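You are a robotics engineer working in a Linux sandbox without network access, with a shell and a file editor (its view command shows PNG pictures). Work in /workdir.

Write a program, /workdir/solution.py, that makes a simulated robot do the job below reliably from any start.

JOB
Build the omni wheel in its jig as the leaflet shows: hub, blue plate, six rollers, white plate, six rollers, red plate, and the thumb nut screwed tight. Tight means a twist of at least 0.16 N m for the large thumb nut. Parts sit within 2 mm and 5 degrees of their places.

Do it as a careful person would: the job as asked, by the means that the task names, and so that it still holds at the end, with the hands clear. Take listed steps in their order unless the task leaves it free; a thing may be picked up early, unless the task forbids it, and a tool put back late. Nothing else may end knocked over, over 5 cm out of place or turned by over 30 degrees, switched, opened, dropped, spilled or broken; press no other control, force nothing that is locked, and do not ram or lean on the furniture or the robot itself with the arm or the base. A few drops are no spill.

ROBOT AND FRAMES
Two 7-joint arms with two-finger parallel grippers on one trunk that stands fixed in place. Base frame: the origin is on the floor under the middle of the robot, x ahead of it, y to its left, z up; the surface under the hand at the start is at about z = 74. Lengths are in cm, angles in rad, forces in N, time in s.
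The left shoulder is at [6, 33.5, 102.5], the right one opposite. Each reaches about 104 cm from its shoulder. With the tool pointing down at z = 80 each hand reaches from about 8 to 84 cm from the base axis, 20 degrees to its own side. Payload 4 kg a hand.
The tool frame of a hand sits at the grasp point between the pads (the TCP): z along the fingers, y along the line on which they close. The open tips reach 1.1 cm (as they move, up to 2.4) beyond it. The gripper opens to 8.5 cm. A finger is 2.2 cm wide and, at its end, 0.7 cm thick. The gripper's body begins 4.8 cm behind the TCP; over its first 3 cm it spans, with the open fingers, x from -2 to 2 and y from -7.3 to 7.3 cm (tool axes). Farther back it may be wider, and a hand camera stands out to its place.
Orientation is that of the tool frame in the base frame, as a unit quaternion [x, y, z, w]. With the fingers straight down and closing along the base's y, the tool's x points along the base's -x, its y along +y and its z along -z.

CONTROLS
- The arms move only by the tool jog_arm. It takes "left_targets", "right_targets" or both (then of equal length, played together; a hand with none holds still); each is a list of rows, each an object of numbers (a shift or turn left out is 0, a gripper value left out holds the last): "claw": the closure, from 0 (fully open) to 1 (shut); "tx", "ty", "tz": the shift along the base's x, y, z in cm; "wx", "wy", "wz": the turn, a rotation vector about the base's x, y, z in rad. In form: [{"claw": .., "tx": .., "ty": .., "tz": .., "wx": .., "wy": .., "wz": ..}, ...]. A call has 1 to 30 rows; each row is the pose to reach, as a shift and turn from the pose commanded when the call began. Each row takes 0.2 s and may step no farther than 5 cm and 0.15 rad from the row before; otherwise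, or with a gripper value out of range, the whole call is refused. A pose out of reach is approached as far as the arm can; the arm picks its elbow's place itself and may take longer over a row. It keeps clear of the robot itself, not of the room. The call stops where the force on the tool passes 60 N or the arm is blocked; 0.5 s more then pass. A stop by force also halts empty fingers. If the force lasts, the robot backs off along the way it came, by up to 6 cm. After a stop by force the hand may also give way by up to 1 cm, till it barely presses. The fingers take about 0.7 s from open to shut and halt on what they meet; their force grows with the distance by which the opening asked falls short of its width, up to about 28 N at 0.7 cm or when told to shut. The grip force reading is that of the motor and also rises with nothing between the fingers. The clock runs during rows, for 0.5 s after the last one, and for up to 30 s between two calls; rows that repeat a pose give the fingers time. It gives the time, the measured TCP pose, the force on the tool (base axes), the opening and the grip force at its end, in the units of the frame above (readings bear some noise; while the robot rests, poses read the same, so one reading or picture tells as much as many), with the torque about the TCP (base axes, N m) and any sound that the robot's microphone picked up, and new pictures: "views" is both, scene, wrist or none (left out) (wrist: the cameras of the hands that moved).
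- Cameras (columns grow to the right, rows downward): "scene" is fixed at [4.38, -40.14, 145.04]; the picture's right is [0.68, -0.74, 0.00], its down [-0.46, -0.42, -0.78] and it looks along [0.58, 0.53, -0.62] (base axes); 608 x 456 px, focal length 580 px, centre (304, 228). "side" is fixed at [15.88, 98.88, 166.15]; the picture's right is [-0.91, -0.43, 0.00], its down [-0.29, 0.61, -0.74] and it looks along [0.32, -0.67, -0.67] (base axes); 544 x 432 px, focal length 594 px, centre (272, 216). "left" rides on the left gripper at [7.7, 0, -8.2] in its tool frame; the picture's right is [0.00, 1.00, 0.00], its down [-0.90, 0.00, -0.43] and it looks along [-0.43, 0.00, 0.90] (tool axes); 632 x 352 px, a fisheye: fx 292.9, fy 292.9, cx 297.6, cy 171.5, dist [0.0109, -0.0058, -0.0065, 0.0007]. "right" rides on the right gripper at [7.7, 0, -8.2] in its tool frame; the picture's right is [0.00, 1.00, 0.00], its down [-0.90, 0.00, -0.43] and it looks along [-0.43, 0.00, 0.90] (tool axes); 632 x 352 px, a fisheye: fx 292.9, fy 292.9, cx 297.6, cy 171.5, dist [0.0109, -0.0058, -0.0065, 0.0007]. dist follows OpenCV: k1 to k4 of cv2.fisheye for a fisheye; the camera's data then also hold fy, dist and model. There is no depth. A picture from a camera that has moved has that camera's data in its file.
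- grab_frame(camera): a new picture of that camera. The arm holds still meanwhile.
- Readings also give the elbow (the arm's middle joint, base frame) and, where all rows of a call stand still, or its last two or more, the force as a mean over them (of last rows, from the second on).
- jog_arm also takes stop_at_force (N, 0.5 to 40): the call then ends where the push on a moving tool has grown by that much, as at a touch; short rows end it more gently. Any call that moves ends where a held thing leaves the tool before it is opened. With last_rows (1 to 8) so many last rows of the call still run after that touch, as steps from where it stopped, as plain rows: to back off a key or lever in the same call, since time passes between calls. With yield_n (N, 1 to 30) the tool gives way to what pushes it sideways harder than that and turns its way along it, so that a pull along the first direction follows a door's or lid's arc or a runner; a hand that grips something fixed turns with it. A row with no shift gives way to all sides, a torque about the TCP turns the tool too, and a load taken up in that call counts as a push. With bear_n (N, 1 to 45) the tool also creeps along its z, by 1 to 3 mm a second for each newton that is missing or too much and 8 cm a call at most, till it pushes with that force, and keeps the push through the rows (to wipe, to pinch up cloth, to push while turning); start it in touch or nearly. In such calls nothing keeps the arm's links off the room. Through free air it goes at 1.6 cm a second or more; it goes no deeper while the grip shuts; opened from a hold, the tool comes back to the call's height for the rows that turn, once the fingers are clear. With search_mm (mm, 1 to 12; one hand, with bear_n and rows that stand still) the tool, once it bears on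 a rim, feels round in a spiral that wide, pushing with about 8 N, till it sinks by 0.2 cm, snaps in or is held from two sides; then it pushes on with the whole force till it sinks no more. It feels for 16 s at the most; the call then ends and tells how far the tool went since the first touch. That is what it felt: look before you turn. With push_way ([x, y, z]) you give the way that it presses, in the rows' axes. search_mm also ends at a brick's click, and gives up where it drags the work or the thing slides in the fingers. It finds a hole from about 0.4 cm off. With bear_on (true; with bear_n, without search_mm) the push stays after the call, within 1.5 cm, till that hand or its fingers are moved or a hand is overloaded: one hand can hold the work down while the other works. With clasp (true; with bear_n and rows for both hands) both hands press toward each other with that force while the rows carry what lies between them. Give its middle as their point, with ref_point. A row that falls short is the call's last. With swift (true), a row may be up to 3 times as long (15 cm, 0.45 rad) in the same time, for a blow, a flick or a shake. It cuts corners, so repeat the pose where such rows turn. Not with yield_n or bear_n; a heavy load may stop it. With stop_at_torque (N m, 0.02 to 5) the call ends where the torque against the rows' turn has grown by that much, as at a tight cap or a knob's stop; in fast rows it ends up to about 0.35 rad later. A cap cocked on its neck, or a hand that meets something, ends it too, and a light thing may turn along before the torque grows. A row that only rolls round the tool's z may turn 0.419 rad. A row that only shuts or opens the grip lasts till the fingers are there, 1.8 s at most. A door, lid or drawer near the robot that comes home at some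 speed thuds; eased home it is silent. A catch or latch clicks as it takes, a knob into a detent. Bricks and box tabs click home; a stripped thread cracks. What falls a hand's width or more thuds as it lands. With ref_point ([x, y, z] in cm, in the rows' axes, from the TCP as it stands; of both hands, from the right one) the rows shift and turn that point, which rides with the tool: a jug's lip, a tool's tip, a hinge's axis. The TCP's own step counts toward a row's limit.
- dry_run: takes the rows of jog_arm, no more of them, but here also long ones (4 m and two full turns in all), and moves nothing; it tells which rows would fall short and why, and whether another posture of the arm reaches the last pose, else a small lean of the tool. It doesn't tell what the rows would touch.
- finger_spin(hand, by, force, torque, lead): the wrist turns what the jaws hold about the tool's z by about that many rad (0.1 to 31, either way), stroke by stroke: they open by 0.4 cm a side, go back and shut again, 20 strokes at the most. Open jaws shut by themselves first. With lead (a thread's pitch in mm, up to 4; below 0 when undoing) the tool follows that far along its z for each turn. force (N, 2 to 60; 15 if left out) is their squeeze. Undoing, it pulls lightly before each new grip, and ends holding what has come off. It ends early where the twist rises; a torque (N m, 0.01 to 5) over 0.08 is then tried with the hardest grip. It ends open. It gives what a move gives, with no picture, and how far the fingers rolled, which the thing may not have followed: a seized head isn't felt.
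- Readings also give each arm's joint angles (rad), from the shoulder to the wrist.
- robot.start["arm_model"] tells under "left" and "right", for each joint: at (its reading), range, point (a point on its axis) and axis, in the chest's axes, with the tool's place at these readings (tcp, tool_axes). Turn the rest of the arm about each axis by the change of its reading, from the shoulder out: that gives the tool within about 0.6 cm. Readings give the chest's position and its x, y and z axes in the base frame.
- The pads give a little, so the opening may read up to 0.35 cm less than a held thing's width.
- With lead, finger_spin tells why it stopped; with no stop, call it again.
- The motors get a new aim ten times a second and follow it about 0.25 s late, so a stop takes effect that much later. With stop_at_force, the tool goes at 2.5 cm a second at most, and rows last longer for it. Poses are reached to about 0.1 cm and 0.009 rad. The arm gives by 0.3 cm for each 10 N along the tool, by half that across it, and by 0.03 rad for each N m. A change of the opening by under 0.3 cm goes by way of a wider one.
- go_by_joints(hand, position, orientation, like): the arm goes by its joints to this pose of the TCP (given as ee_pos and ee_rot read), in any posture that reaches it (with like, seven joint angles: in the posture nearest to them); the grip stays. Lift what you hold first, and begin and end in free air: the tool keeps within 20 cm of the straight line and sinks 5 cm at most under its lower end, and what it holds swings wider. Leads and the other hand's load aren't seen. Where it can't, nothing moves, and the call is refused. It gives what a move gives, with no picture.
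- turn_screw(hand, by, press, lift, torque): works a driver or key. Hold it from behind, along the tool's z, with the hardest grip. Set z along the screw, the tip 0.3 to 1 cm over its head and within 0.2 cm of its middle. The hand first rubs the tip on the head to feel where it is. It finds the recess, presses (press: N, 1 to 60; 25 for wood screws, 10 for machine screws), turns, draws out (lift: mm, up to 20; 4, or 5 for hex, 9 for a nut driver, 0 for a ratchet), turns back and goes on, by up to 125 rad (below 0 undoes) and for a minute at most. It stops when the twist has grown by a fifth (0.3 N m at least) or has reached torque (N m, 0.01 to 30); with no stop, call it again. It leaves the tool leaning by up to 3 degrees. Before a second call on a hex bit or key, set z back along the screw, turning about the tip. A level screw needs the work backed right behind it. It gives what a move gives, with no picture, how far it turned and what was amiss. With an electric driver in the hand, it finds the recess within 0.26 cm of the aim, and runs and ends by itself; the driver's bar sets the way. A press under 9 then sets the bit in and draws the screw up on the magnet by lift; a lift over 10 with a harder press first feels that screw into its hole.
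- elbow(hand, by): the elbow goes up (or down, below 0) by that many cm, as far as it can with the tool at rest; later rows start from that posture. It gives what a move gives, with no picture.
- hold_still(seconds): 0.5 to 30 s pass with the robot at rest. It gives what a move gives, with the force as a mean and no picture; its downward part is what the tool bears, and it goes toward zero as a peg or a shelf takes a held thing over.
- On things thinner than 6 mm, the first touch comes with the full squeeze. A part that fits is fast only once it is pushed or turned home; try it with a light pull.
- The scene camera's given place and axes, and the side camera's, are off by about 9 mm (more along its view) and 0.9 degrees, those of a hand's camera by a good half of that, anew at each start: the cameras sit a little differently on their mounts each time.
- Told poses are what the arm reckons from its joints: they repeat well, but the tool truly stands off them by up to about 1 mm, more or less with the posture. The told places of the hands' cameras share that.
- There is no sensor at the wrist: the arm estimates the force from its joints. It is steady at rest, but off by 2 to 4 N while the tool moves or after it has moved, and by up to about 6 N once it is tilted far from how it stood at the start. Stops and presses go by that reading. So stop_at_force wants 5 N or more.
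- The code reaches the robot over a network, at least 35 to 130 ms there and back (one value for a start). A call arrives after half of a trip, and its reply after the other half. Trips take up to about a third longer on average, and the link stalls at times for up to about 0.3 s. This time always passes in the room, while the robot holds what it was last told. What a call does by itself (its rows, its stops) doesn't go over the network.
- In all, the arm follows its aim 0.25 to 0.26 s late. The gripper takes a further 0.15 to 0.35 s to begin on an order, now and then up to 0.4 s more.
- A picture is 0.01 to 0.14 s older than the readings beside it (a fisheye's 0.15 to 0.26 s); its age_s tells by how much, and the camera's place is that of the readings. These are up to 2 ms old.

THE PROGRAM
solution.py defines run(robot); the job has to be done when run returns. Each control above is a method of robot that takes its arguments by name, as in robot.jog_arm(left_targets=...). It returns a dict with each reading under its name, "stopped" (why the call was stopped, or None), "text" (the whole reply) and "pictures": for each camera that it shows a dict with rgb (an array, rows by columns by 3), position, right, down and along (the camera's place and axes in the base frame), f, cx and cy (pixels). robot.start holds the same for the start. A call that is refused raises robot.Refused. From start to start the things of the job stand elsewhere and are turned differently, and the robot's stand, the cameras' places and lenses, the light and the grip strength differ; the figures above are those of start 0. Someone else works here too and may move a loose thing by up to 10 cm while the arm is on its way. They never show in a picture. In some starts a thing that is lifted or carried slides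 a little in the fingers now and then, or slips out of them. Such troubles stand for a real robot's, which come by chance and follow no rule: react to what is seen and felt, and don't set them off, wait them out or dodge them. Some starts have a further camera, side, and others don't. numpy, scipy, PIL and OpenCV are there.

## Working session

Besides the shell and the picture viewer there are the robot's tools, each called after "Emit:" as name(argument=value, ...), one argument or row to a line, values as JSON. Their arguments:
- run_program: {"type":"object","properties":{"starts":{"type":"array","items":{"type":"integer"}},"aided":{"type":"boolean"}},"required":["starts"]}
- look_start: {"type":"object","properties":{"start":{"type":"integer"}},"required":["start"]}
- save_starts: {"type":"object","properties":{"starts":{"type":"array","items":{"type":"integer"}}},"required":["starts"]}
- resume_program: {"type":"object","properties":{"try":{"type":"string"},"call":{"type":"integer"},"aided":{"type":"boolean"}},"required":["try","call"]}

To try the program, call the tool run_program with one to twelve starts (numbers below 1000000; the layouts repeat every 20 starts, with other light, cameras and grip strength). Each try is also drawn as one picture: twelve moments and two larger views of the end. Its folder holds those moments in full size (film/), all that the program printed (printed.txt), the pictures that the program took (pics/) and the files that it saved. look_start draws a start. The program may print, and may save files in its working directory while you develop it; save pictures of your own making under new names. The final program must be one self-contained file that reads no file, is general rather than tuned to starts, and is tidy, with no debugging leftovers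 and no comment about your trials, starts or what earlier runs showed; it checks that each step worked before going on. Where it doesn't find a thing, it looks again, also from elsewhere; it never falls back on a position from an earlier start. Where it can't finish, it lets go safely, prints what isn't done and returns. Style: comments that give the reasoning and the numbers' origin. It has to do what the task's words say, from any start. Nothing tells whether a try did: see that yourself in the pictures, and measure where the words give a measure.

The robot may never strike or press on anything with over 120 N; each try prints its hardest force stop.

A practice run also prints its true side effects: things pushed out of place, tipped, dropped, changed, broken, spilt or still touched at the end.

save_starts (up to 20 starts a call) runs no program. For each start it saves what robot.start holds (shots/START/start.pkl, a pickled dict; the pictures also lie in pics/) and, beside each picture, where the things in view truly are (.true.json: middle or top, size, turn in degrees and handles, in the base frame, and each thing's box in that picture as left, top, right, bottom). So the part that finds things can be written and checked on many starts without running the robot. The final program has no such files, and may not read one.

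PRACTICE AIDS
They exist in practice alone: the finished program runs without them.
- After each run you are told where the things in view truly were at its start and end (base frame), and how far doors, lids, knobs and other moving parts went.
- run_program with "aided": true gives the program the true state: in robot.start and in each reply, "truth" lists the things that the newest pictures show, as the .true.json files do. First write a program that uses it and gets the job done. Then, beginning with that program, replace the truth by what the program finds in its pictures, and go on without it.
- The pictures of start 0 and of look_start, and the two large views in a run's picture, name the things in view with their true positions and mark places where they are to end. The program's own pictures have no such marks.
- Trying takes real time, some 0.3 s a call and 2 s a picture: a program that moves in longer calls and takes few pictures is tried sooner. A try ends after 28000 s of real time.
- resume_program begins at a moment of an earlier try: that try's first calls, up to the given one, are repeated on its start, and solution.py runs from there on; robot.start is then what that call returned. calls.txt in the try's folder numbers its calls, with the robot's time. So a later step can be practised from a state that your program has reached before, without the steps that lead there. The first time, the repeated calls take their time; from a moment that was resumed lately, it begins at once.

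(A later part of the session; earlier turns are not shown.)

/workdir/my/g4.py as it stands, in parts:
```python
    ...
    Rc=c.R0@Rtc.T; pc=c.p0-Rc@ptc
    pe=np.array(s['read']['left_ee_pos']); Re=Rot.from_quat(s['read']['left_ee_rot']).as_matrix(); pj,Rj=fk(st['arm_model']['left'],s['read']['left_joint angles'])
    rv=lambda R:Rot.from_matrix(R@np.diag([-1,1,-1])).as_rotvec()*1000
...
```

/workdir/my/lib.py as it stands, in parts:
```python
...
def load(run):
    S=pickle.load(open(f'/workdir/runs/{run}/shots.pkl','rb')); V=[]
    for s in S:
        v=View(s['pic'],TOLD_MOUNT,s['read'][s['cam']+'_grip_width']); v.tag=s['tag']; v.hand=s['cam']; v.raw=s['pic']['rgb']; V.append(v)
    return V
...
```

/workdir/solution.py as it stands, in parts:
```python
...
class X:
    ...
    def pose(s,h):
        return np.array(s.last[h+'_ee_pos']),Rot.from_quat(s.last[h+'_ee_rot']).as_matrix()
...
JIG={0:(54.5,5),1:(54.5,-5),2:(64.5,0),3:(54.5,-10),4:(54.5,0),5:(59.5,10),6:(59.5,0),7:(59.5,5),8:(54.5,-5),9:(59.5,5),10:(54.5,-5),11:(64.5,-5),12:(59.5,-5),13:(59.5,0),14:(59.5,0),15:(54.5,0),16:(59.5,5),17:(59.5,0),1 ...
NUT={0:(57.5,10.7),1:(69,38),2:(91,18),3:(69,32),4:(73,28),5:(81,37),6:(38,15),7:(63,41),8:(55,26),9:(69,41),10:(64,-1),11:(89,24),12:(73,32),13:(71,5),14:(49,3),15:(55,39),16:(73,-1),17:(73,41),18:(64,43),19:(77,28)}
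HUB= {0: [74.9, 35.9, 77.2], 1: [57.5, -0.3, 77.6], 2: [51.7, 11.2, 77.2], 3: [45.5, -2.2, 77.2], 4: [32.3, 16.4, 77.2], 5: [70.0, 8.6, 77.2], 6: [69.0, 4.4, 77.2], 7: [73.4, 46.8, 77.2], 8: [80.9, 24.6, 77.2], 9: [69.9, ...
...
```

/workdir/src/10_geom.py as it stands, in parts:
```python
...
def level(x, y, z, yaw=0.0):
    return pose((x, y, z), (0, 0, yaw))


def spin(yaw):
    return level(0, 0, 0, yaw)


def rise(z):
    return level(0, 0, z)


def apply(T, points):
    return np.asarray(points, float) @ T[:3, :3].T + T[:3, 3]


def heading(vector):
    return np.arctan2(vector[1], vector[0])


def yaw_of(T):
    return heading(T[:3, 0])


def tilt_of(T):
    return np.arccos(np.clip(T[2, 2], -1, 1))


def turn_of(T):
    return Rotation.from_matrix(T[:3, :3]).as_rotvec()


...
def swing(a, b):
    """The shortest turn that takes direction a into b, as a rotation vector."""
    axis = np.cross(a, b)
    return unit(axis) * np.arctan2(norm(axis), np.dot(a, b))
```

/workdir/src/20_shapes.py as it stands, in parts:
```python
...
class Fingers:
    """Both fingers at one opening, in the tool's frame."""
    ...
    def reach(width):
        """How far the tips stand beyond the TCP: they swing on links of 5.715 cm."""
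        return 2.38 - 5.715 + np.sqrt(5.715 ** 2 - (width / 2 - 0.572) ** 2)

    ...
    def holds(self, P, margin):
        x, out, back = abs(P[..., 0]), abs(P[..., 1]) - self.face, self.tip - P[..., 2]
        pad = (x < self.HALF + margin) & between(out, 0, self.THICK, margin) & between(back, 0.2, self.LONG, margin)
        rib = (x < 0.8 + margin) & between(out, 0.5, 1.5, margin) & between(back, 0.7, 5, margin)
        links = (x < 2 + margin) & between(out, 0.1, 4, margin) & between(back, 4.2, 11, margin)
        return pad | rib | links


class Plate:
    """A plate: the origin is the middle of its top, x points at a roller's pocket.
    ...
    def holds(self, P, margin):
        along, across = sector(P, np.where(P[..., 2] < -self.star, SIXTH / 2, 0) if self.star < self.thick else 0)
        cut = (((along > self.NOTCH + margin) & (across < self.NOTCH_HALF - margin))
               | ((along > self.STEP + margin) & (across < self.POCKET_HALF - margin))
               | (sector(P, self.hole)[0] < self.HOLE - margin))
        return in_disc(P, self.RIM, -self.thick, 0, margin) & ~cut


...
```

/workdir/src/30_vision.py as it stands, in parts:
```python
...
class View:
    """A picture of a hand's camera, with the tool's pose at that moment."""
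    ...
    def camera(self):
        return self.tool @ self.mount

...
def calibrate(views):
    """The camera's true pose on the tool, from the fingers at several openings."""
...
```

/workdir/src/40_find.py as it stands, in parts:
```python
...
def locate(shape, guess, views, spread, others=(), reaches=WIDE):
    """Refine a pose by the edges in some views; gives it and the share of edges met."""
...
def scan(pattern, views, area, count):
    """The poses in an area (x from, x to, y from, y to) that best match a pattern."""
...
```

View /workdir/my/a.png

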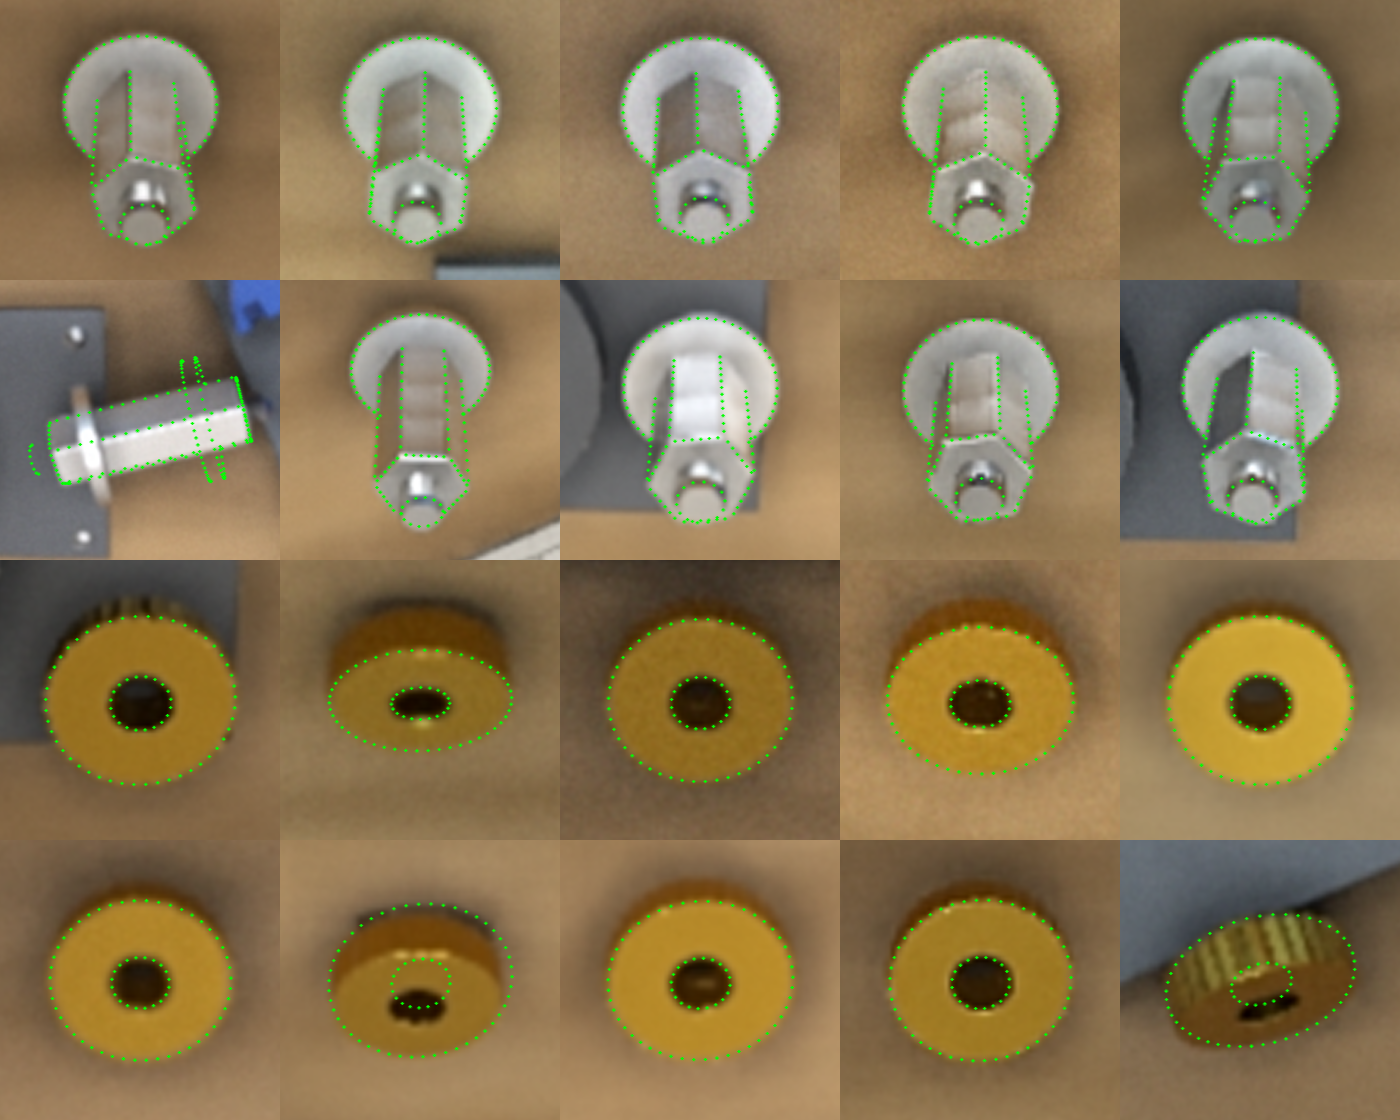

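```bash
cd /workdir && cat > src/50_hand.py <<'E'
# ------------------------------------------------------------------ hands

DOWN = np.diag([-1.0, 1, -1, 1])
FULL_OPENING = 8.53


class Trouble(Exception):
    """A step did not go as planned; it may be tried again."""


def tool_pose(place, yaw, lean=(0, 0, 0)):
    """The tool pointing down, turned by yaw and then leant by a rotation vector."""
    return pose(place, lean) @ spin(yaw) @ DOWN


def yaw_and_lean(T):
    lean = swing(-UP, T[:3, 2])
    return yaw_of(pose(turn=-lean) @ T @ DOWN), lean


class Hand:
    """One arm with its gripper and camera."""
    # From the arm's model: the wrist lies 31 cm behind the TCP and gets 73.5 cm from the shoulder.
    WRIST, REACH = 30.95, 72.5

    def __init__(self, robot, side):
        self.robot, self.side = robot, side
        self.sign = 1 if side == "left" else -1
        self.shoulder = np.add(robot.start["chest position"], robot.start["arm_model"][side]["point"][1])
        self.home = tool_pose((38, 38 * self.sign, 102), 0.5 * self.sign)
        self.mount = TOLD_MOUNT
        self.load = self.hold = None
        self.read(robot.start)

    def read(self, reply, aim=None):
        """Take in a reply. The commanded pose isn't told: it is followed from the
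        rows, and taken from the measured one wherever a call ended otherwise."""
        turn = Rotation.from_quat(reply[self.side + "_ee_rot"]).as_rotvec()
        self.tool = pose(reply[self.side + "_ee_pos"], turn)
        self.width = reply[self.side + "_grip_width"]
        self.force = np.array(reply[self.side + "_ft_force"])
        followed = aim is not None and not reply["stopped"] and norm((aim - self.tool)[:3, 3]) < 0.12
        self.aim = aim if followed else self.tool
        if self.load:
            self.load.place = self.tool @ self.hold
        return reply

    def arm(self, T):
        return apply(T, (0, 0, -self.WRIST)) - self.shoulder

    def roll(self, T):
        """The last joint's turn, from 0 to 2 pi: its range ends where the camera faces the shoulder."""
        return self.sign * (yaw_and_lean(T)[0] - heading(self.arm(T))) % (2 * np.pi)

    def reaches(self, T):
        return 22 < norm(self.arm(T)) < self.REACH and 0.15 < self.roll(T) < 2 * np.pi - 0.5

    def way(self, A, B, step):
        """Poses from A to B that keep to a row's limits and to the last joint's range."""
        (yaw, lean), (_, last_lean) = yaw_and_lean(A), yaw_and_lean(B)
        turn = self.sign * (self.roll(B) - self.roll(A)) + heading(self.arm(B)) - heading(self.arm(A))
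        shift, tip = (B - A)[:3, 3], last_lean - lean
        count = int(max(norm(shift) / step, np.hypot(turn, norm(tip)) / 0.12)) + 1
        return [tool_pose(A[:3, 3] + k * shift, yaw + k * turn, lean + k * tip)
                for k in np.arange(1, count + 1) / count]

    def play(self, poses, width=None, **options):
        """Go through poses, one a row; tells why that stopped, if it did."""
        claw = {} if width is None else {"claw": float(np.clip(1 - width / FULL_OPENING, 0, 1))}
        for first in range(0, len(poses), 24):
            batch = poses[first:first + 24]
            steps = [np.r_[(T - self.aim)[:3, 3], turn_of(T @ inv(self.aim))].tolist() for T in batch]
            rows = [dict(zip(("tx", "ty", "tz", "wx", "wy", "wz"), step), **claw) for step in steps]
            reply = self.read(self.robot.jog_arm(**{self.side + "_targets": rows}, **options), batch[-1])
            if reply["stopped"]:
                return reply["stopped"]
        return None

    def move(self, *goals, step=3.5, **options):
        """Go straight through some goals; two more rows let the arm come to rest."""
        poses = [T for A, B in zip((self.aim, *goals), goals) for T in self.way(A, B, step)]
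        return self.play(poses + poses[-1:] * 2, **options)

    def settle(self, goal, within=0.025):
        """The arm stops up to a millimetre beside its aim; nudge the aim till it is nearer."""
        for _ in range(6):
            miss = (goal - self.tool)[:3, 3]
            if norm(miss * (1, 1, 0.4)) < within:
                return
            self.move(pose(0.7 * miss) @ self.aim)

    def set_width(self, width):
        self.play([self.aim] * 3, width)

    def look(self):
        return View(self.robot.grab_frame(camera=self.side)["pictures"][self.side], self.mount, self.width)

    def unfold(self):
        """Go home in the posture that reaches() is about: elbow up and out, wrist bent down."""
        like = [-0.15 * self.sign, 0.1, 0.0, 1.9, 0.0, 1.15, 2.7]
        self.read(self.robot.go_by_joints(hand=self.side, position=self.home[:3, 3].tolist(), like=like,
                                          orientation=Rotation.from_matrix(self.home[:3, :3]).as_quat().tolist()))


E
cat > my/dev.py <<'E'

# ---- development only
import pickle, time
np.set_printoptions(suppress=True, precision=2, linewidth=200)
LOG=open('log.txt','w'); SHOTS=[]; NCALL=[0]; TRUTH={}
def log(*a):
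    print(f'[{NCALL[0]}]',*[f'{x:.2f}' if isinstance(x,(float,np.floating)) else x for x in a],file=LOG,flush=True)
def P(T): return f'{T[:3,3]} y{np.degrees(yaw_of(T)):.1f} t{np.degrees(tilt_of(T)):.1f}'
def D(T): return f'{10*T[:3,3]}mm {np.degrees(turn_of(T)).round(1)}'
class Spy:
    def __init__(s,r): s.r=r; s.start=r.start; s.Refused=r.Refused
    def __getattr__(s,n):
        f=getattr(s.r,n)
        def g(**k):
            NCALL[0]+=1; r=f(**k)
            if 'truth' in r: TRUTH['now']=r['truth']
            keys=('time_s','left_','right_','chest')
            t=' '.join(l for l in r['text'].split('\n') if not l.startswith(keys))
            o={a:b for a,b in k.items() if not a.endswith('targets')}
            if n!='grab_frame' and (r.get('stopped') or n!='jog_arm' or 'reach' in t or 'sound' in t.lower() or 'bear_n' in k): log('   >',n,o if n!='go_by_joints' else '',t[:420])
            return r
        return g
_look=Hand.look
def look(self):
    pic=self.robot.grab_frame(camera=self.side)["pictures"][self.side]; v=View(pic,self.mount,self.width); v.n=NCALL[0]
    job=globals().get('JOB')
    SHOTS.append(dict(n=NCALL[0],cam=self.side,pic=pic,width=self.width,mount=self.mount,truth=TRUTH.get('now'),things=[(t.name,t.place) for t in job.things] if job else []))
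    return v
Hand.look=look
_run=run
def run(robot):
    t=time.process_time()
    try: _run(Spy(robot))
    finally:
        pickle.dump(SHOTS,open('shots.pkl','wb')); log('cpu',time.process_time()-t,'pics',len(SHOTS))
E
cat > my/x1.py <<'E'
def run(robot):
    L,R=Hand(robot,'left'),Hand(robot,'right')
    views=[]
    for h,spots in ((R,((38,-38,102),(48,-28,102),(44,-14,102))),(L,((38,38,102),(62,36,102),(62,8,102),(38,5,102)))):
        h.unfold(); log(h.side,robot.hold_still(seconds=.5)[h.side+'_joint angles']); V=[]
        for p,w in zip(spots,(8.53,5.5,2.5,8.53)):
            h.move(tool_pose(p,heading(np.subtract(p,h.shoulder))+.4*h.sign),width=w); V.append(h.look())
        h.mount,sh=calibrate(V); log('cal',sh,D(inv(TOLD_MOUNT)@h.mount))
        for v in V: v.mount=h.mount
        views+=V
        if h is R: h.move(h.home)
    W={}
    for sh in (JIG,RACK,BLUE,RED,WHITE,TRAY,LEAFLET):
        Pt=PATTERNS[sh][0]
        W[sh],s=max([locate(sh,T@Pt.rest,views,Pt.spread,(),NARROW) for s,T in scan(Pt,views,(25,98,-45,58),3)],key=lambda r:r[1]); log(type(sh).__name__,s,P(W[sh]))
    for sh in (HUB,NUT):
        Pt=PATTERNS[sh][0]
        W[sh]=[T@Pt.rest for s,T in scan(Pt,views,(25,98,-25,58),60) if not any(a.holds(apply(inv(B),T[:3,3]+[0,0,76.3]),.8) for a,B in W.items() if a not in (JIG,TRAY))][0]; log(P(W[sh]))
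    def high(T,z): T=T.copy(); T[2,3]=max(z,T[2,3]); return T
    def travel(h,G,z=87,**k): h.move(high(h.aim,z),high(G,z),G,**k)
    def best(h,c,pref=.8): return min([T for T in c if h.reaches(T)],key=lambda T:abs(h.roll(T)-pref))
    def flat(T): return level(*T[:3,3],yaw_of(T))
    def st(h,tag,G): log(tag,'miss',10*(h.tool-G)[:3,3],'w',h.width,'F',h.force)
    def grip(h,G,w):
        h.move(rise(1.5)@G); h.move(G,step=.25,stop_at_force=7); h.settle(G); st(h,'at',G); h.set_width(0); st(h,'shut',G)
    def insert(h,G,lead):
        h.move(rise(lead+.2)@G,step=.5); h.settle(rise(lead+.2)@G); st(h,'over',G)
        r=h.move(rise(lead-.4)@G,step=.08,stop_at_force=6); st(h,'in',G)
        if r:
            h.play([h.aim]*3,bear_n=10,search_mm=2.5); st(h,'searched',G)
            G=pose((*(h.tool-G)[:2,3],0))@G
        h.move(rise(-.1)@G,step=.2,stop_at_force=8); st(h,'down',G)
    # hub
    W[HUB][2,3]=74
    g=lambda w,tip:rise(tip+Fingers.reach(w))@spin(np.pi/2)@DOWN
    travel(L,tool_pose(W[HUB][:3,3]+(0,0,11),heading(W[HUB][:3,3]-L.shoulder)+.6),width=5)
    v=L.look(); H,s=max([locate(HUB,W[HUB]@spin(k*SIXTH/3),[v],(.5,.5,.02,.004,.004,.3)) for k in range(3)],key=lambda r:r[1]); log('hub',s,P(H))
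    G=best(L,[flat(H)@spin(k*SIXTH)@g(1.8,2.6) for k in range(6)]); rel=inv(flat(H))@G
    L.move(rise(5)@G,G); v=L.look(); H,s=locate(HUB,H,[v],(.5,.5,.02,.004,.004,.3)); log('hub',s,P(H)); G=flat(H)@rel
    grip(L,G,1.8); hold=inv(L.tool)@flat(H)
    G=best(L,[flat(W[JIG])@spin(k*SIXTH)@inv(hold) for k in range(6)]); seat=inv(flat(W[JIG]))@G@hold
    travel(L,rise(3)@G); v=L.look()
    H,s=locate(HUB,v.tool@hold,[v],(.1,.1,.05,.01,.01,.05)); log('inhand',s,D(inv(v.tool@hold)@H)); hold=inv(v.tool)@H
    W[JIG],s=locate(JIG,W[JIG],[v],STANDING,[(HUB,H)]); log('jig',s,P(W[JIG])); W[JIG]=flat(W[JIG])
    insert(L,W[JIG]@seat@inv(hold),1.0); L.set_width(5); W[HUB]=W[JIG]@seat
    for k in range(2):
        v=L.look(); H,s=locate(HUB,W[HUB],[v],(.1,.1,.05,.004,.004,.1),[(JIG,W[JIG])]); log('hub in',s,D(inv(W[HUB])@H)); L.move(rise(5)@L.aim)
    W[HUB]=flat(H)
    slots=list(RACK.slots); prev=None
    for sh,top in ((BLUE,2.4),(WHITE,4.8),(RED,5.7)):
        if prev:
            travel(L,tool_pose(W[HUB][:3,3]+(0,0,10),heading(W[HUB][:3,3]-L.shoulder)+.8),width=8.3); v=L.look()
            H,s=locate(HUB,W[HUB],[v],(.1,.1,.02,.004,.004,.1),[(JIG,W[JIG]),(prev,W[prev])],NARROW); log('hub in',s,D(inv(W[HUB])@H))
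            T,s=locate(prev,W[prev],[v],LOOSE,[(HUB,H)]); log('prev',s,D(inv(W[HUB])@T)); W[HUB]=flat(H)
        G=best(L,[flat(W[sh])@spin(k*SIXTH)@g(5.5,-.85) for k in range(6)]); rel=inv(flat(W[sh]))@G
        travel(L,rise(4)@G,width=8.4); v=L.look(); T,s=locate(sh,W[sh],[v],LOOSE); log('plate',s,P(T)); G=flat(T)@rel
        grip(L,G,5.5); hold=inv(L.tool)@T
        G=best(L,[W[HUB]@rise(top)@spin(k*SIXTH-sh.hole)@inv(hold) for k in range(6)]); seat=G@hold
        travel(L,rise(5.7+sh.thick-top+1.2)@G); v=L.look(); T,s=locate(sh,v.tool@hold,[v],LOOSE); log('inhand',s,D(inv(v.tool@hold)@T)); hold=inv(v.tool)@T
        insert(L,seat@inv(hold),5.6+sh.thick-top); L.set_width(6.3); L.move(rise(6)@L.aim)
        v=L.look(); T,s=locate(sh,seat,[v],LOOSE,[(HUB,W[HUB])]); log('seated',s,D(inv(seat)@T)); W[sh]=flat(T); prev=sh
        if sh is RED: break
        travel(L,L.home)
        for k in range(6):
            S=W[sh]@spin(k*SIXTH)@level(Plate.AXLE,0,-.3,np.pi/2)
            rel=rise(-(.35 if sh is BLUE else .7)+Fingers.reach(2.17))@DOWN
            sl=flat(W[RACK])@slots.pop(0); sl[2,3]=76.25
            G=best(R,[sl@spin(a)@rel for a in (0,np.pi)],2.5); sl=G@inv(rel)
            travel(R,rise(3.5)@G,width=3.3); v=R.look(); T,s=locate(ROLLER,sl,[v],(.5,.5,.02,.001,.01,.05)); log('roller',s,D(inv(sl)@T)); T=flat(T)
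            W[RACK]=pose((*(T-sl)[:2,3],0))@W[RACK]
            grip(R,T@rel,2.17); hold=inv(R.tool)@T
            G=best(R,[S@spin(a)@inv(hold) for a in (0,np.pi)],2.5); seat=inv(W[sh])@G@hold
            travel(R,rise(2.2)@G); v=R.look(); T,s=locate(ROLLER,v.tool@hold,[v],(.2,.03,.05,.001,.05,.02),(),NARROW); log('inhand',s,D(inv(v.tool@hold)@T)); hold=inv(v.tool)@T
            Q,s=locate(sh,W[sh],[v],STANDING,[(HUB,W[HUB]),(ROLLER,T)]); log('plate',s,D(inv(W[sh])@Q)); Q=flat(Q)
            insert(R,Q@seat@inv(hold),1.1); R.set_width(3.0); R.move(rise(3)@R.aim); v=R.look()
            T,s=locate(ROLLER,Q@seat,[v],(.2,.2,.2,.001,.1,.1),[(HUB,W[HUB]),(sh,Q)],NARROW); log('SEATED',s,D(inv(Q@seat)@T))
        travel(R,R.home)
    v=L.look(); H,s=locate(HUB,W[HUB],[v],(.1,.1,.02,.004,.004,.1),[(RED,W[RED]),(WHITE,W[WHITE])],NARROW); log('hub in',s,D(inv(W[HUB])@H)); W[HUB]=flat(H)
    travel(L,tool_pose(W[NUT][:3,3]+(0,0,6),heading(W[NUT][:3,3]-L.shoulder)+.6),width=5); v=L.look()
    T,s=locate(NUT,W[NUT],[v],LOOSE); log('nut',s,P(T)); T=level(*T[:3,3],yaw_and_lean(L.tool)[0])
    grip(L,T@rise(-.8+Fingers.reach(3.1))@DOWN,3.1); hold=inv(L.tool)@T
    seat=level(*apply(W[HUB],(0,0,6.4+1.25)),heading(W[HUB][:3,3]-L.shoulder)+2.5)
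    travel(L,rise(1.5)@seat@inv(hold)); v=L.look(); T,s=locate(NUT,v.tool@hold,[v],(.2,.05,.1,.01,.05,.001)); log('inhand',s,D(inv(v.tool@hold)@T)); hold=inv(v.tool)@T
    R.move(tool_pose(W[HUB][:3,3]+(-3,-17,12),np.pi/2+2*np.pi,(0.5,0,0)) if 0 else R.aim)
    G=seat@inv(hold); L.move(rise(.3)@G); L.settle(rise(.3)@G); L.move(rise(-1)@G,step=.08,stop_at_force=6); st(L,'nut on',G); L.look()
    for k in range(5):
        r=L.read(robot.finger_spin(hand='left',by=10,lead=1.25,torque=.25)); st(L,'spun',G); log(r['left_moment'],r['left_joint angles'])
        v=L.look(); T,s=locate(NUT,rise(-.4)@seat,[v],(.1,.1,.5,.05,.05,.001)); log('nut',s,P(T))
        if r['stopped']: break
    L.move(rise(5)@L.aim); L.look(); travel(L,L.home)
E
cat > my/build.sh <<'E'
#!/bin/bash
# build.sh [extra files]: concatenates src/*.py and the extras into solution.py
cd /workdir; cat src/*.py "$@" > solution.py; python -m py_compile solution.py && wc -l solution.py
E
chmod +x my/build.sh; my/build.sh my/x1.py my/dev.py
```

```text
894 solution.py
```

Emit:
run_program(
  starts=[3,6,14],
  aided=true,
)

```text
start 3: the program ran to its end; ended at 788 s after 399 calls; force stops 0; side effects: none; picture: runs/005_start3/film.png
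truly, at the start (base frame, cm): hex hub middle [45.5, -2.2, 77.2], turned -88.0 degrees; lower plate middle [54.5, 8.4, 76.5], turned -90.0 degrees; roller middle [55.5, -35.8, 76.2], turned -156.0 degrees; roller middle [51.3, -37.7, 76.2], turned -156.0 degrees; roller middle [47.1, -39.5, 76.2], turned -156.0 degrees; roller middle [42.9, -41.4, 76.2], turned -156.0 degrees; roller middle [53.1, -30.3, 76.2], turned -156.0 degrees; roller middle [48.8, -32.2, 76.2], turned -156.0 degrees; middle plate middle [54.5, 22.0, 77.2], turned -90.0 degrees; roller middle [44.6, -34.1, 76.2], turned -156.0 degrees; roller middle [40.4, -35.9, 76.2], turned -156.0 degrees; roller middle [50.6, -24.8, 76.2], turned -156.0 degrees; roller middle [46.4, -26.7, 76.2], turned -156.0 degrees; roller middle [42.2, -28.6, 76.2], turned -156.0 degrees; roller middle [38.0, -30.4, 76.2], turned -156.0 degrees; upper plate middle [67.5, 8.3, 76.4], turned -90.0 degrees
truly, at the end (base frame, cm): hex hub middle [54.5, -10.0, 77.7], turned -91.0 degrees; lower plate middle [54.5, -10.0, 76.3], turned -92.0 degrees; roller middle [59.0, -7.6, 76.5], turned -153.0 degrees; roller middle [54.7, -4.9, 76.5], turned 88.0 degrees; roller middle [50.2, -7.3, 76.5], turned 148.0 degrees; roller middle [49.9, -12.4, 76.5], turned -152.0 degrees; roller middle [54.3, -15.2, 76.5], turned 88.0 degrees; roller middle [58.8, -12.8, 76.5], turned 148.0 degrees; middle plate middle [54.5, -10.0, 78.0], turned -92.0 degrees; roller middle [59.6, -10.2, 78.9], turned 178.0 degrees; roller middle [57.2, -5.7, 78.9], turned -122.0 degrees; roller middle [52.1, -5.5, 78.9], turned 118.0 degrees; roller middle [49.4, -9.8, 78.9], turned 178.0 degrees; roller middle [51.8, -14.4, 78.9], turned -122.0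 degrees; roller middle [56.8, -14.6, 78.9], turned 118.0 degrees; upper plate middle [54.5, -10.0, 79.6], turned -92.0 degrees

start 6: the program ran to its end; ended at 780 s after 413 calls; force stops 0; side effects: none; picture: runs/005_start6/film.png
truly, at the start (base frame, cm): hex hub middle [69.0, 4.4, 77.2], turned 100.0 degrees; lower plate middle [59.0, 18.1, 76.5], turned -91.0 degrees; roller middle [57.9, -28.5, 76.2], turned 179.0 degrees; roller middle [53.3, -28.3, 76.2], turned 179.0 degrees; roller middle [48.7, -28.2, 76.2], turned 179.0 degrees; roller middle [44.1, -28.1, 76.2], turned 179.0 degrees; roller middle [58.0, -22.5, 76.2], turned 179.0 degrees; roller middle [53.4, -22.3, 76.2], turned 179.0 degrees; middle plate middle [59.3, 31.7, 77.2], turned -91.0 degrees; roller middle [48.8, -22.2, 76.2], turned 179.0 degrees; roller middle [44.2, -22.1, 76.2], turned 179.0 degrees; roller middle [58.2, -16.5, 76.2], turned 179.0 degrees; roller middle [53.6, -16.3, 76.2], turned 179.0 degrees; roller middle [49.0, -16.2, 76.2], turned 179.0 degrees; roller middle [44.4, -16.1, 76.2], turned 179.0 degrees; upper plate middle [72.0, 17.8, 76.4], turned -91.0 degrees
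truly, at the end (base frame, cm): hex hub middle [59.5, 0.0, 77.7], turned 87.0 degrees; lower plate middle [59.5, 0.0, 76.3], turned -154.0 degrees; roller middle [63.8, -2.9, 76.5], turned 145.0 degrees; roller middle [64.1, 2.2, 76.5], turned -154.0 degrees; roller middle [59.9, 5.1, 76.5], turned 86.0 degrees; roller middle [55.3, 2.9, 76.5], turned 146.0 degrees; roller middle [54.9, -2.2, 76.5], turned -155.0 degrees; roller middle [59.1, -5.1, 76.5], turned 86.0 degrees; middle plate middle [59.5, 0.0, 78.0], turned -95.0 degrees; roller middle [62.4, 4.2, 78.9], turned -125.0 degrees; roller middle [57.3, 4.6, 78.9], turned 115.0 degrees; roller middle [54.4, 0.4, 78.9], turned 175.0 degrees; roller middle [56.6, -4.2, 78.9], turned -124.0 degrees; roller middle [61.7, -4.6, 78.9], turned 115.0 degrees; roller middle [64.6, -0.4, 78.9], turned 176.0 degrees; upper plate middle [59.5, 0.0, 79.6], turned -95.0 degrees

start 14: the program crashed; ended at 39 s after 21 calls; force stops 0; side effects: none; picture: runs/005_start14/film.png
truly, at the start (base frame, cm): hex hub middle [72.0, 1.0, 77.2], turned 28.0 degrees; lower plate middle [55.1, 19.1, 76.5], turned -87.0 degrees; roller middle [57.3, -28.1, 76.2], turned 169.0 degrees; roller middle [52.7, -27.2, 76.2], turned 169.0 degrees; roller middle [48.2, -26.4, 76.2], turned 169.0 degrees; roller middle [43.7, -25.6, 76.2], turned 169.0 degrees; roller middle [58.4, -22.2, 76.2], turned 169.0 degrees; roller middle [53.8, -21.3, 76.2], turned 169.0 degrees; middle plate middle [54.4, 32.7, 77.2], turned -87.0 degrees; roller middle [49.3, -20.5, 76.2], turned 169.0 degrees; roller middle [44.8, -19.7, 76.2], turned 169.0 degrees; roller middle [59.5, -16.3, 76.2], turned 169.0 degrees;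 roller middle [54.9, -15.4, 76.2], turned 169.0 degrees; roller middle [50.4, -14.6, 76.2], turned 169.0 degrees; roller middle [45.9, -13.8, 76.2], turned 169.0 degrees; upper plate middle [68.1, 19.8, 76.4], turned -87.0 degrees
truly, at the end (base frame, cm): hex hub middle [72.0, 1.0, 77.2], turned 28.0 degrees; lower plate middle [55.1, 19.1, 76.5], turned -87.0 degrees; roller middle [57.3, -28.1, 76.2], turned 169.0 degrees; roller middle [52.7, -27.2, 76.2], turned 169.0 degrees; roller middle [48.2, -26.4, 76.2], turned 169.0 degrees; roller middle [43.7, -25.6, 76.2], turned 169.0 degrees; roller middle [58.4, -22.2, 76.2], turned 169.0 degrees; roller middle [53.8, -21.3, 76.2], turned 169.0 degrees; middle plate middle [54.4, 32.7, 77.2], turned -87.0 degrees; roller middle [49.3, -20.5, 76.2], turned 169.0 degrees; roller middle [44.8, -19.7, 76.2], turned 169.0 degrees; roller middle [59.5, -16.3, 76.2], turned 169.0 degrees; roller middle [54.9, -15.4, 76.2], turned 169.0 degrees; roller middle [50.4, -14.6, 76.2], turned 169.0 degrees; roller middle [45.9, -13.8, 76.2], turned 169.0 degrees; upper plate middle [68.1, 19.8, 76.4], turned -87.0 degrees
Traceback (most recent call last):
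  File "solution.py", line 892, in run
    try: _run(Spy(robot))
         ~~~~^^^^^^^^^^^^
  File "solution.py", line 807, in run
    G=best(L,[flat(H)@spin(k*SIXTH)@g(1.8,2.6) for k in range(6)]); rel=inv(flat(H))@G
  File "solution.py", line 790, in best
    def best(h,c,pref=.8): return min([T for T in c if h.reaches(T)],key=lambda T:abs(h.roll(T)-pref))
                                  ~~~^^^^^^^^^^^^^^^^^^^^^^^^^^^^^^^^^^^^^^^^^^^^^^^^^^^^^^^^^^^^^^^^^
ValueError: min() iterable argument is empty
```

```bash
cd /workdir; cut -c1-330 runs/005_start3/log.txt | awk 'NR<=62'; echo ...; tail -42 runs/005_start3/log.txt | cut -c1-520
```

```text
[1]    > go_by_joints  
[2]    > hold_still {'seconds': 0.5} 
[2] right [0.04, 0.073, 0.215, 1.873, -0.017, 1.201, 2.822]
[8] cal 0.96 [ 0.18  1.16 -1.24]mm [-0.3  0.2 -0.4]
[10]    > go_by_joints  
[11]    > hold_still {'seconds': 0.5} 
[11] left [-0.159, 0.075, 0.003, 1.871, -0.003, 1.197, 2.801]
[19] cal 0.97 [ 2.19  4.01 -1.32]mm [0.1 0.2 0.2]
[19] Jig 0.98 [ 54.54 -10.02  74.36] y90.0 t0.1
[19] Rack 0.89 [ 46.72 -33.22  76.25] y113.8 t0.1
[19] Plate 0.80 [54.57  8.37 77.01] y29.8 t0.1
[19] Plate 0.84 [67.57  8.34 76.91] y-0.1 t0.2
[19] Plate 0.88 [54.58 21.98 78.48] y-0.2 t0.2
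[19] Tray 0.78 [60.73 15.11 75.  ] y89.9 t0.2
[19] Leaflet 0.97 [ 66.02 -22.28  74.47] y-3.9 t0.3
[19] [45.4 -2.2 74.2] y0.0 t0.0
[19] [70.6 32.8 75.6] y0.0 t0.0
[21] hub 0.85 [45.46 -2.2  74.  ] y-27.7 t0.1
[23] hub 0.79 [45.48 -2.17 74.02] y-26.5 t0.3
[25] at miss [ 0.01 -0.18 -0.3 ] w 5.00 F [ 0.1 -1.2  0.5]
[26] shut miss [ 0.11 -0.18 -0.2 ] w 1.92 F [ 0.2 -1.1  0.7]
[28] inhand 0.64 [ 0.07 -0.21 -0.02]mm [-0.2  0.1  1. ]
[28] jig 0.92 [54.54 -9.98 74.42] y90.1 t0.1
[35] over miss [-0.58  0.16 11.77] w 1.92 F [-1.2 -1.7  0.1]
[36] in miss [-0.18  0.36  7.77] w 1.92 F [-1.5 -1.3  1.1]
[37]    > jog_arm {'stop_at_force': 8} left joints allow a turn about the tool's z of: [0.873, -5.934] stopped in row 4 (left hand): the force on the tool changed by as much as was asked; the commanded pose now lies on the row's line, as far along as the tool got
[37] down miss [-0.28  0.46  6.97] w 1.92 F [-0.7 -1.3 -0.4]
[39] hub in 0.71 [-0.1  -0.31  0.79]mm [0.1 0.1 0.3]
[41] hub in 0.82 [-0.16 -0.31  0.82]mm [-0.   0.1  0.3]
[44] plate 0.99 [54.55  8.37 77.07] y29.8 t0.0
[46] at miss [-0.11 -0.02 -0.41] w 8.40 F [-1.  -2.   1.5]
[47] shut miss [ 0.09 -0.42  0.49] w 5.51 F [-1.4 -1.   2.9]
[49] inhand 0.96 [ 0.26 -0.57 -0.28]mm [ 0.2 -0.2 -0.2]
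[55] over miss [-0.18 -0.04 44.12] w 5.51 F [-0.5 -1.3  1. ]
[56] in miss [ 0.02 -0.04 38.72] w 5.51 F [-0.8 -0.8  0.6]
[57] down miss [-0.28 -0.14 -0.08] w 5.51 F [-1.3 -2.3 -0.2]
[60] seated 0.96 [ 0.04  0.17 -0.3 ]mm [-0.   0.1 -0.7]
[63] roller 0.68 [ 0.35  0.73 -0.01]mm [ 0.  -0.   0.3]
[71] at miss [-0.27  0.23  0.35] w 3.32 F [-0.6  1.   2.1]
[72] shut miss [-0.27  0.23  0.25] w 2.13 F [-0.6  1.   2.1]
[74] inhand 0.74 [-0.49 -0.09  0.35]mm [ 0.  -3.3 -0.5]
[74] plate 0.97 [-0.27 -0.3  -0.37]mm [-0.1  0.  -0. ]
[77] over miss [-0.19  0.05 13.31] w 2.13 F [-0.4  1.4  1.2]
[78] in miss [0.41 0.45 7.21] w 2.13 F [-1.9  2.   1.2]
[79] down miss [ 0.81  0.35 -0.19] w 2.13 F [-1.9  0.5  4.1]
[82] SEATED 0.95 [-0.11 -0.33  1.68]mm [ 0.  -1.  -0.7]
[84] roller 0.72 [0.3  0.05 0.01]mm [-0.  -0.   1.1]
[92] at miss [0.15 0.23 0.32] w 3.27 F [-0.7  1.   1.8]
[93] shut miss [0.05 0.23 0.22] w 2.13 F [-0.8  1.2  2. ]
[95] inhand 0.89 [-0.6   0.01  0.21]mm [ 0.  -2.3 -0.7]
[95] plate 0.95 [ 0.24 -0.49  0.14]mm [-0.1  0.1 -0.6]
[102] over miss [ 0.26 -0.06 12.98] w 2.13 F [-0.2  0.3  1. ]
[103] in miss [0.46 0.74 8.38] w 2.13 F [0.  1.1 3. ]
[104]    > jog_arm {'stop_at_force': 8} right joints allow a turn about the tool's z of: [3.316, -4.363] stopped in row 6 (right hand): the force on the tool changed by as much as was asked; the commanded pose now lies on the row's line, as far along as the tool got
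[104] down miss [0.76 2.04 4.48] w 2.13 F [-1.5  0.6  1. ]
[107] SEATED 0.82 [-2.13  0.66  0.86]mm [ 0.  -1.4 -1.8]
[109] roller 0.70 [-0.27 -0.02  0.01]mm [-0.  -0.1  0.8]
[111] at miss [ 0.08  0.04 -0.58] w 3.27 F [-1.9  0.   1.4]
[112] shut miss [ 0.08  0.04 -0.68] w 2.13 F [-1.6  0.2  1.6]
[114] inhand 0.97 [-0.76  0.01  0.18]mm [ 0.  -2.1 -0.3]
[114] plate 0.92 [ 0.18 -0.7   0.3 ]mm [-0.1  0.1 -2.5]
[121] over miss [ 0.62  0.29 13.  ] w 2.13 F [-2.1  0.   1.3]
...
[327] plate 0.89 [-0.25  0.39  0.03]mm [-0.   0.1 -0.5]
[334] over miss [-0.39 -0.55 12.85] w 2.13 F [-0.5  1.5  1.6]
[335] in miss [ 0.01 -0.25  6.85] w 2.13 F [-1.1  0.1  0.6]
[336] down miss [0.11 0.45 0.35] w 2.13 F [-0.8 -0.2  4.8]
[339] SEATED 0.80 [1.75 0.11 0.76]mm [ 0.  -2.1 -2.8]
[342] hub in 0.57 [0.26 0.11 0.  ]mm [-0.  -0.   1.2]
[342] prev 0.93 [ 0.65  0.29 47.57]mm [ 0.   0.  26.7]
[344] plate 0.99 [67.51  8.33 76.95] y-0.2 t0.1
[351] at miss [0.07 0.05 0.37] w 8.37 F [-0.4 -1.6  0.9]
[352] shut miss [-0.03  0.05  0.37] w 5.51 F [-0.5 -1.5  1.3]
[354] inhand 0.93 [-0.05  0.02  0.08]mm [ 0.1 -0.  -0. ]
[361] over miss [-0.22  0.17  9.71] w 5.51 F [-0.6 -1.1  0.1]
[362]    > jog_arm {'stop_at_force': 6} left joints allow a turn about the tool's z of: [1.396, -5.411] stopped in row 10 (left hand): the force on the tool changed by as much as was asked; the commanded pose now lies on the row's line, as far along as the tool got
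[362] in miss [ 0.38 -0.33  5.81] w 5.51 F [-0.2 -1.8  1.5]
[363]    > jog_arm {'bear_n': 10, 'search_mm': 2.5} left joints allow a turn about the tool's z of: [1.396, -5.411] the left tool went since the first touch: [0.0, 0.0, -0.63] stopped in row 3 (left hand): it sank and bears again, or is held from two sides; the commanded pose is now the measured one
[363] searched miss [ 0.38 -0.33 -0.39] w 5.51 F [-0.6  0.   0.7]
[364] down miss [-0.1   0.   -0.39] w 5.51 F [-0.5 -0.2  0.7]
[367] seated 0.85 [ 0.65 -0.5  -0.47]mm [-0.   0.2 -0.3]
[368] hub in 0.74 [ 0.6  -0.08 -0.05]mm [-0.   0.1  0.9]
[370] nut 0.96 [70.8  32.91 75.41] y0.0 t0.2
[378] at miss [-0.92  0.    0.01] w 5.00 F [-1.7  0.7  0.3]
[379] shut miss [-0.52  0.2   0.01] w 3.16 F [-1.6  0.5  0.4]
[381] inhand 0.71 [ 0.22  0.32 -0.63]mm [-0.3  1.1  0. ]
[387]    > jog_arm {'stop_at_force': 6} left joints allow a turn about the tool's z of: [2.618, -4.189] stopped in row 9 (left hand): the force on the tool changed by as much as was asked; the commanded pose now lies on the row's line, as far along as the tool got
[387] nut on miss [-0.09  0.04  0.95] w 3.16 F [-2.9  1.2  1.4]
[389]    > finger_spin {'hand': 'left', 'by': 10, 'lead': 1.25, 'torque': 0.25} fingers rolled: 10.001 strokes: 5
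[389] spun miss [ 0.11 -0.26 -0.25] w 4.75 F [-0.8 -0.6 -0.3]
[389] [-0.08, -0.22, -0.25] [0.656, 1.023, -0.208, 0.887, 0.204, 1.26, 1.119]
[390] nut 0.84 [54.59 -9.96 81.98] y101.3 t0.5
[391]    > finger_spin {'hand': 'left', 'by': 10, 'lead': 1.25, 'torque': 0.25} fingers rolled: 10.001 strokes: 5
[391] spun miss [-0.49 -0.56 -0.85] w 4.75 F [-0.2 -0.5  2. ]
[391] [-0.13, -0.12, 0.04] [0.59, 1.033, -0.382, 0.909, 0.361, 1.255, 1.621]
[392] nut 0.82 [54.58 -9.96 81.77] y101.3 t0.4
[393]    > finger_spin {'hand': 'left', 'by': 10, 'lead': 1.25, 'torque': 0.25} fingers rolled: 10.001 strokes: 4
[393] spun miss [-1.59  0.64 -1.55] w 4.75 F [-1.3  0.3  0.8]
[393] [-0.25, -0.34, -0.09] [0.524, 1.045, -0.538, 0.942, 0.489, 1.244, 2.14]
[394] nut 0.76 [54.61 -9.99 81.53] y101.3 t0.9
[395]    > finger_spin {'hand': 'left', 'by': 10, 'lead': 1.25, 'torque': 0.25} fingers rolled: 1.937 strokes: 3 stopped: the twist at the wrist rose to the torque asked for
[395] spun miss [-0.99  1.34 -1.45] w 4.81 F [-1.6 -2.3  1.5]
[395] [0.07, -0.38, 0.02] [0.665, 0.991, -0.147, 0.951, 0.131, 1.194, 0.396]
[396] nut 0.79 [54.53 -9.98 81.45] y101.3 t0.7
[399] cpu 11.09 pics 68
```

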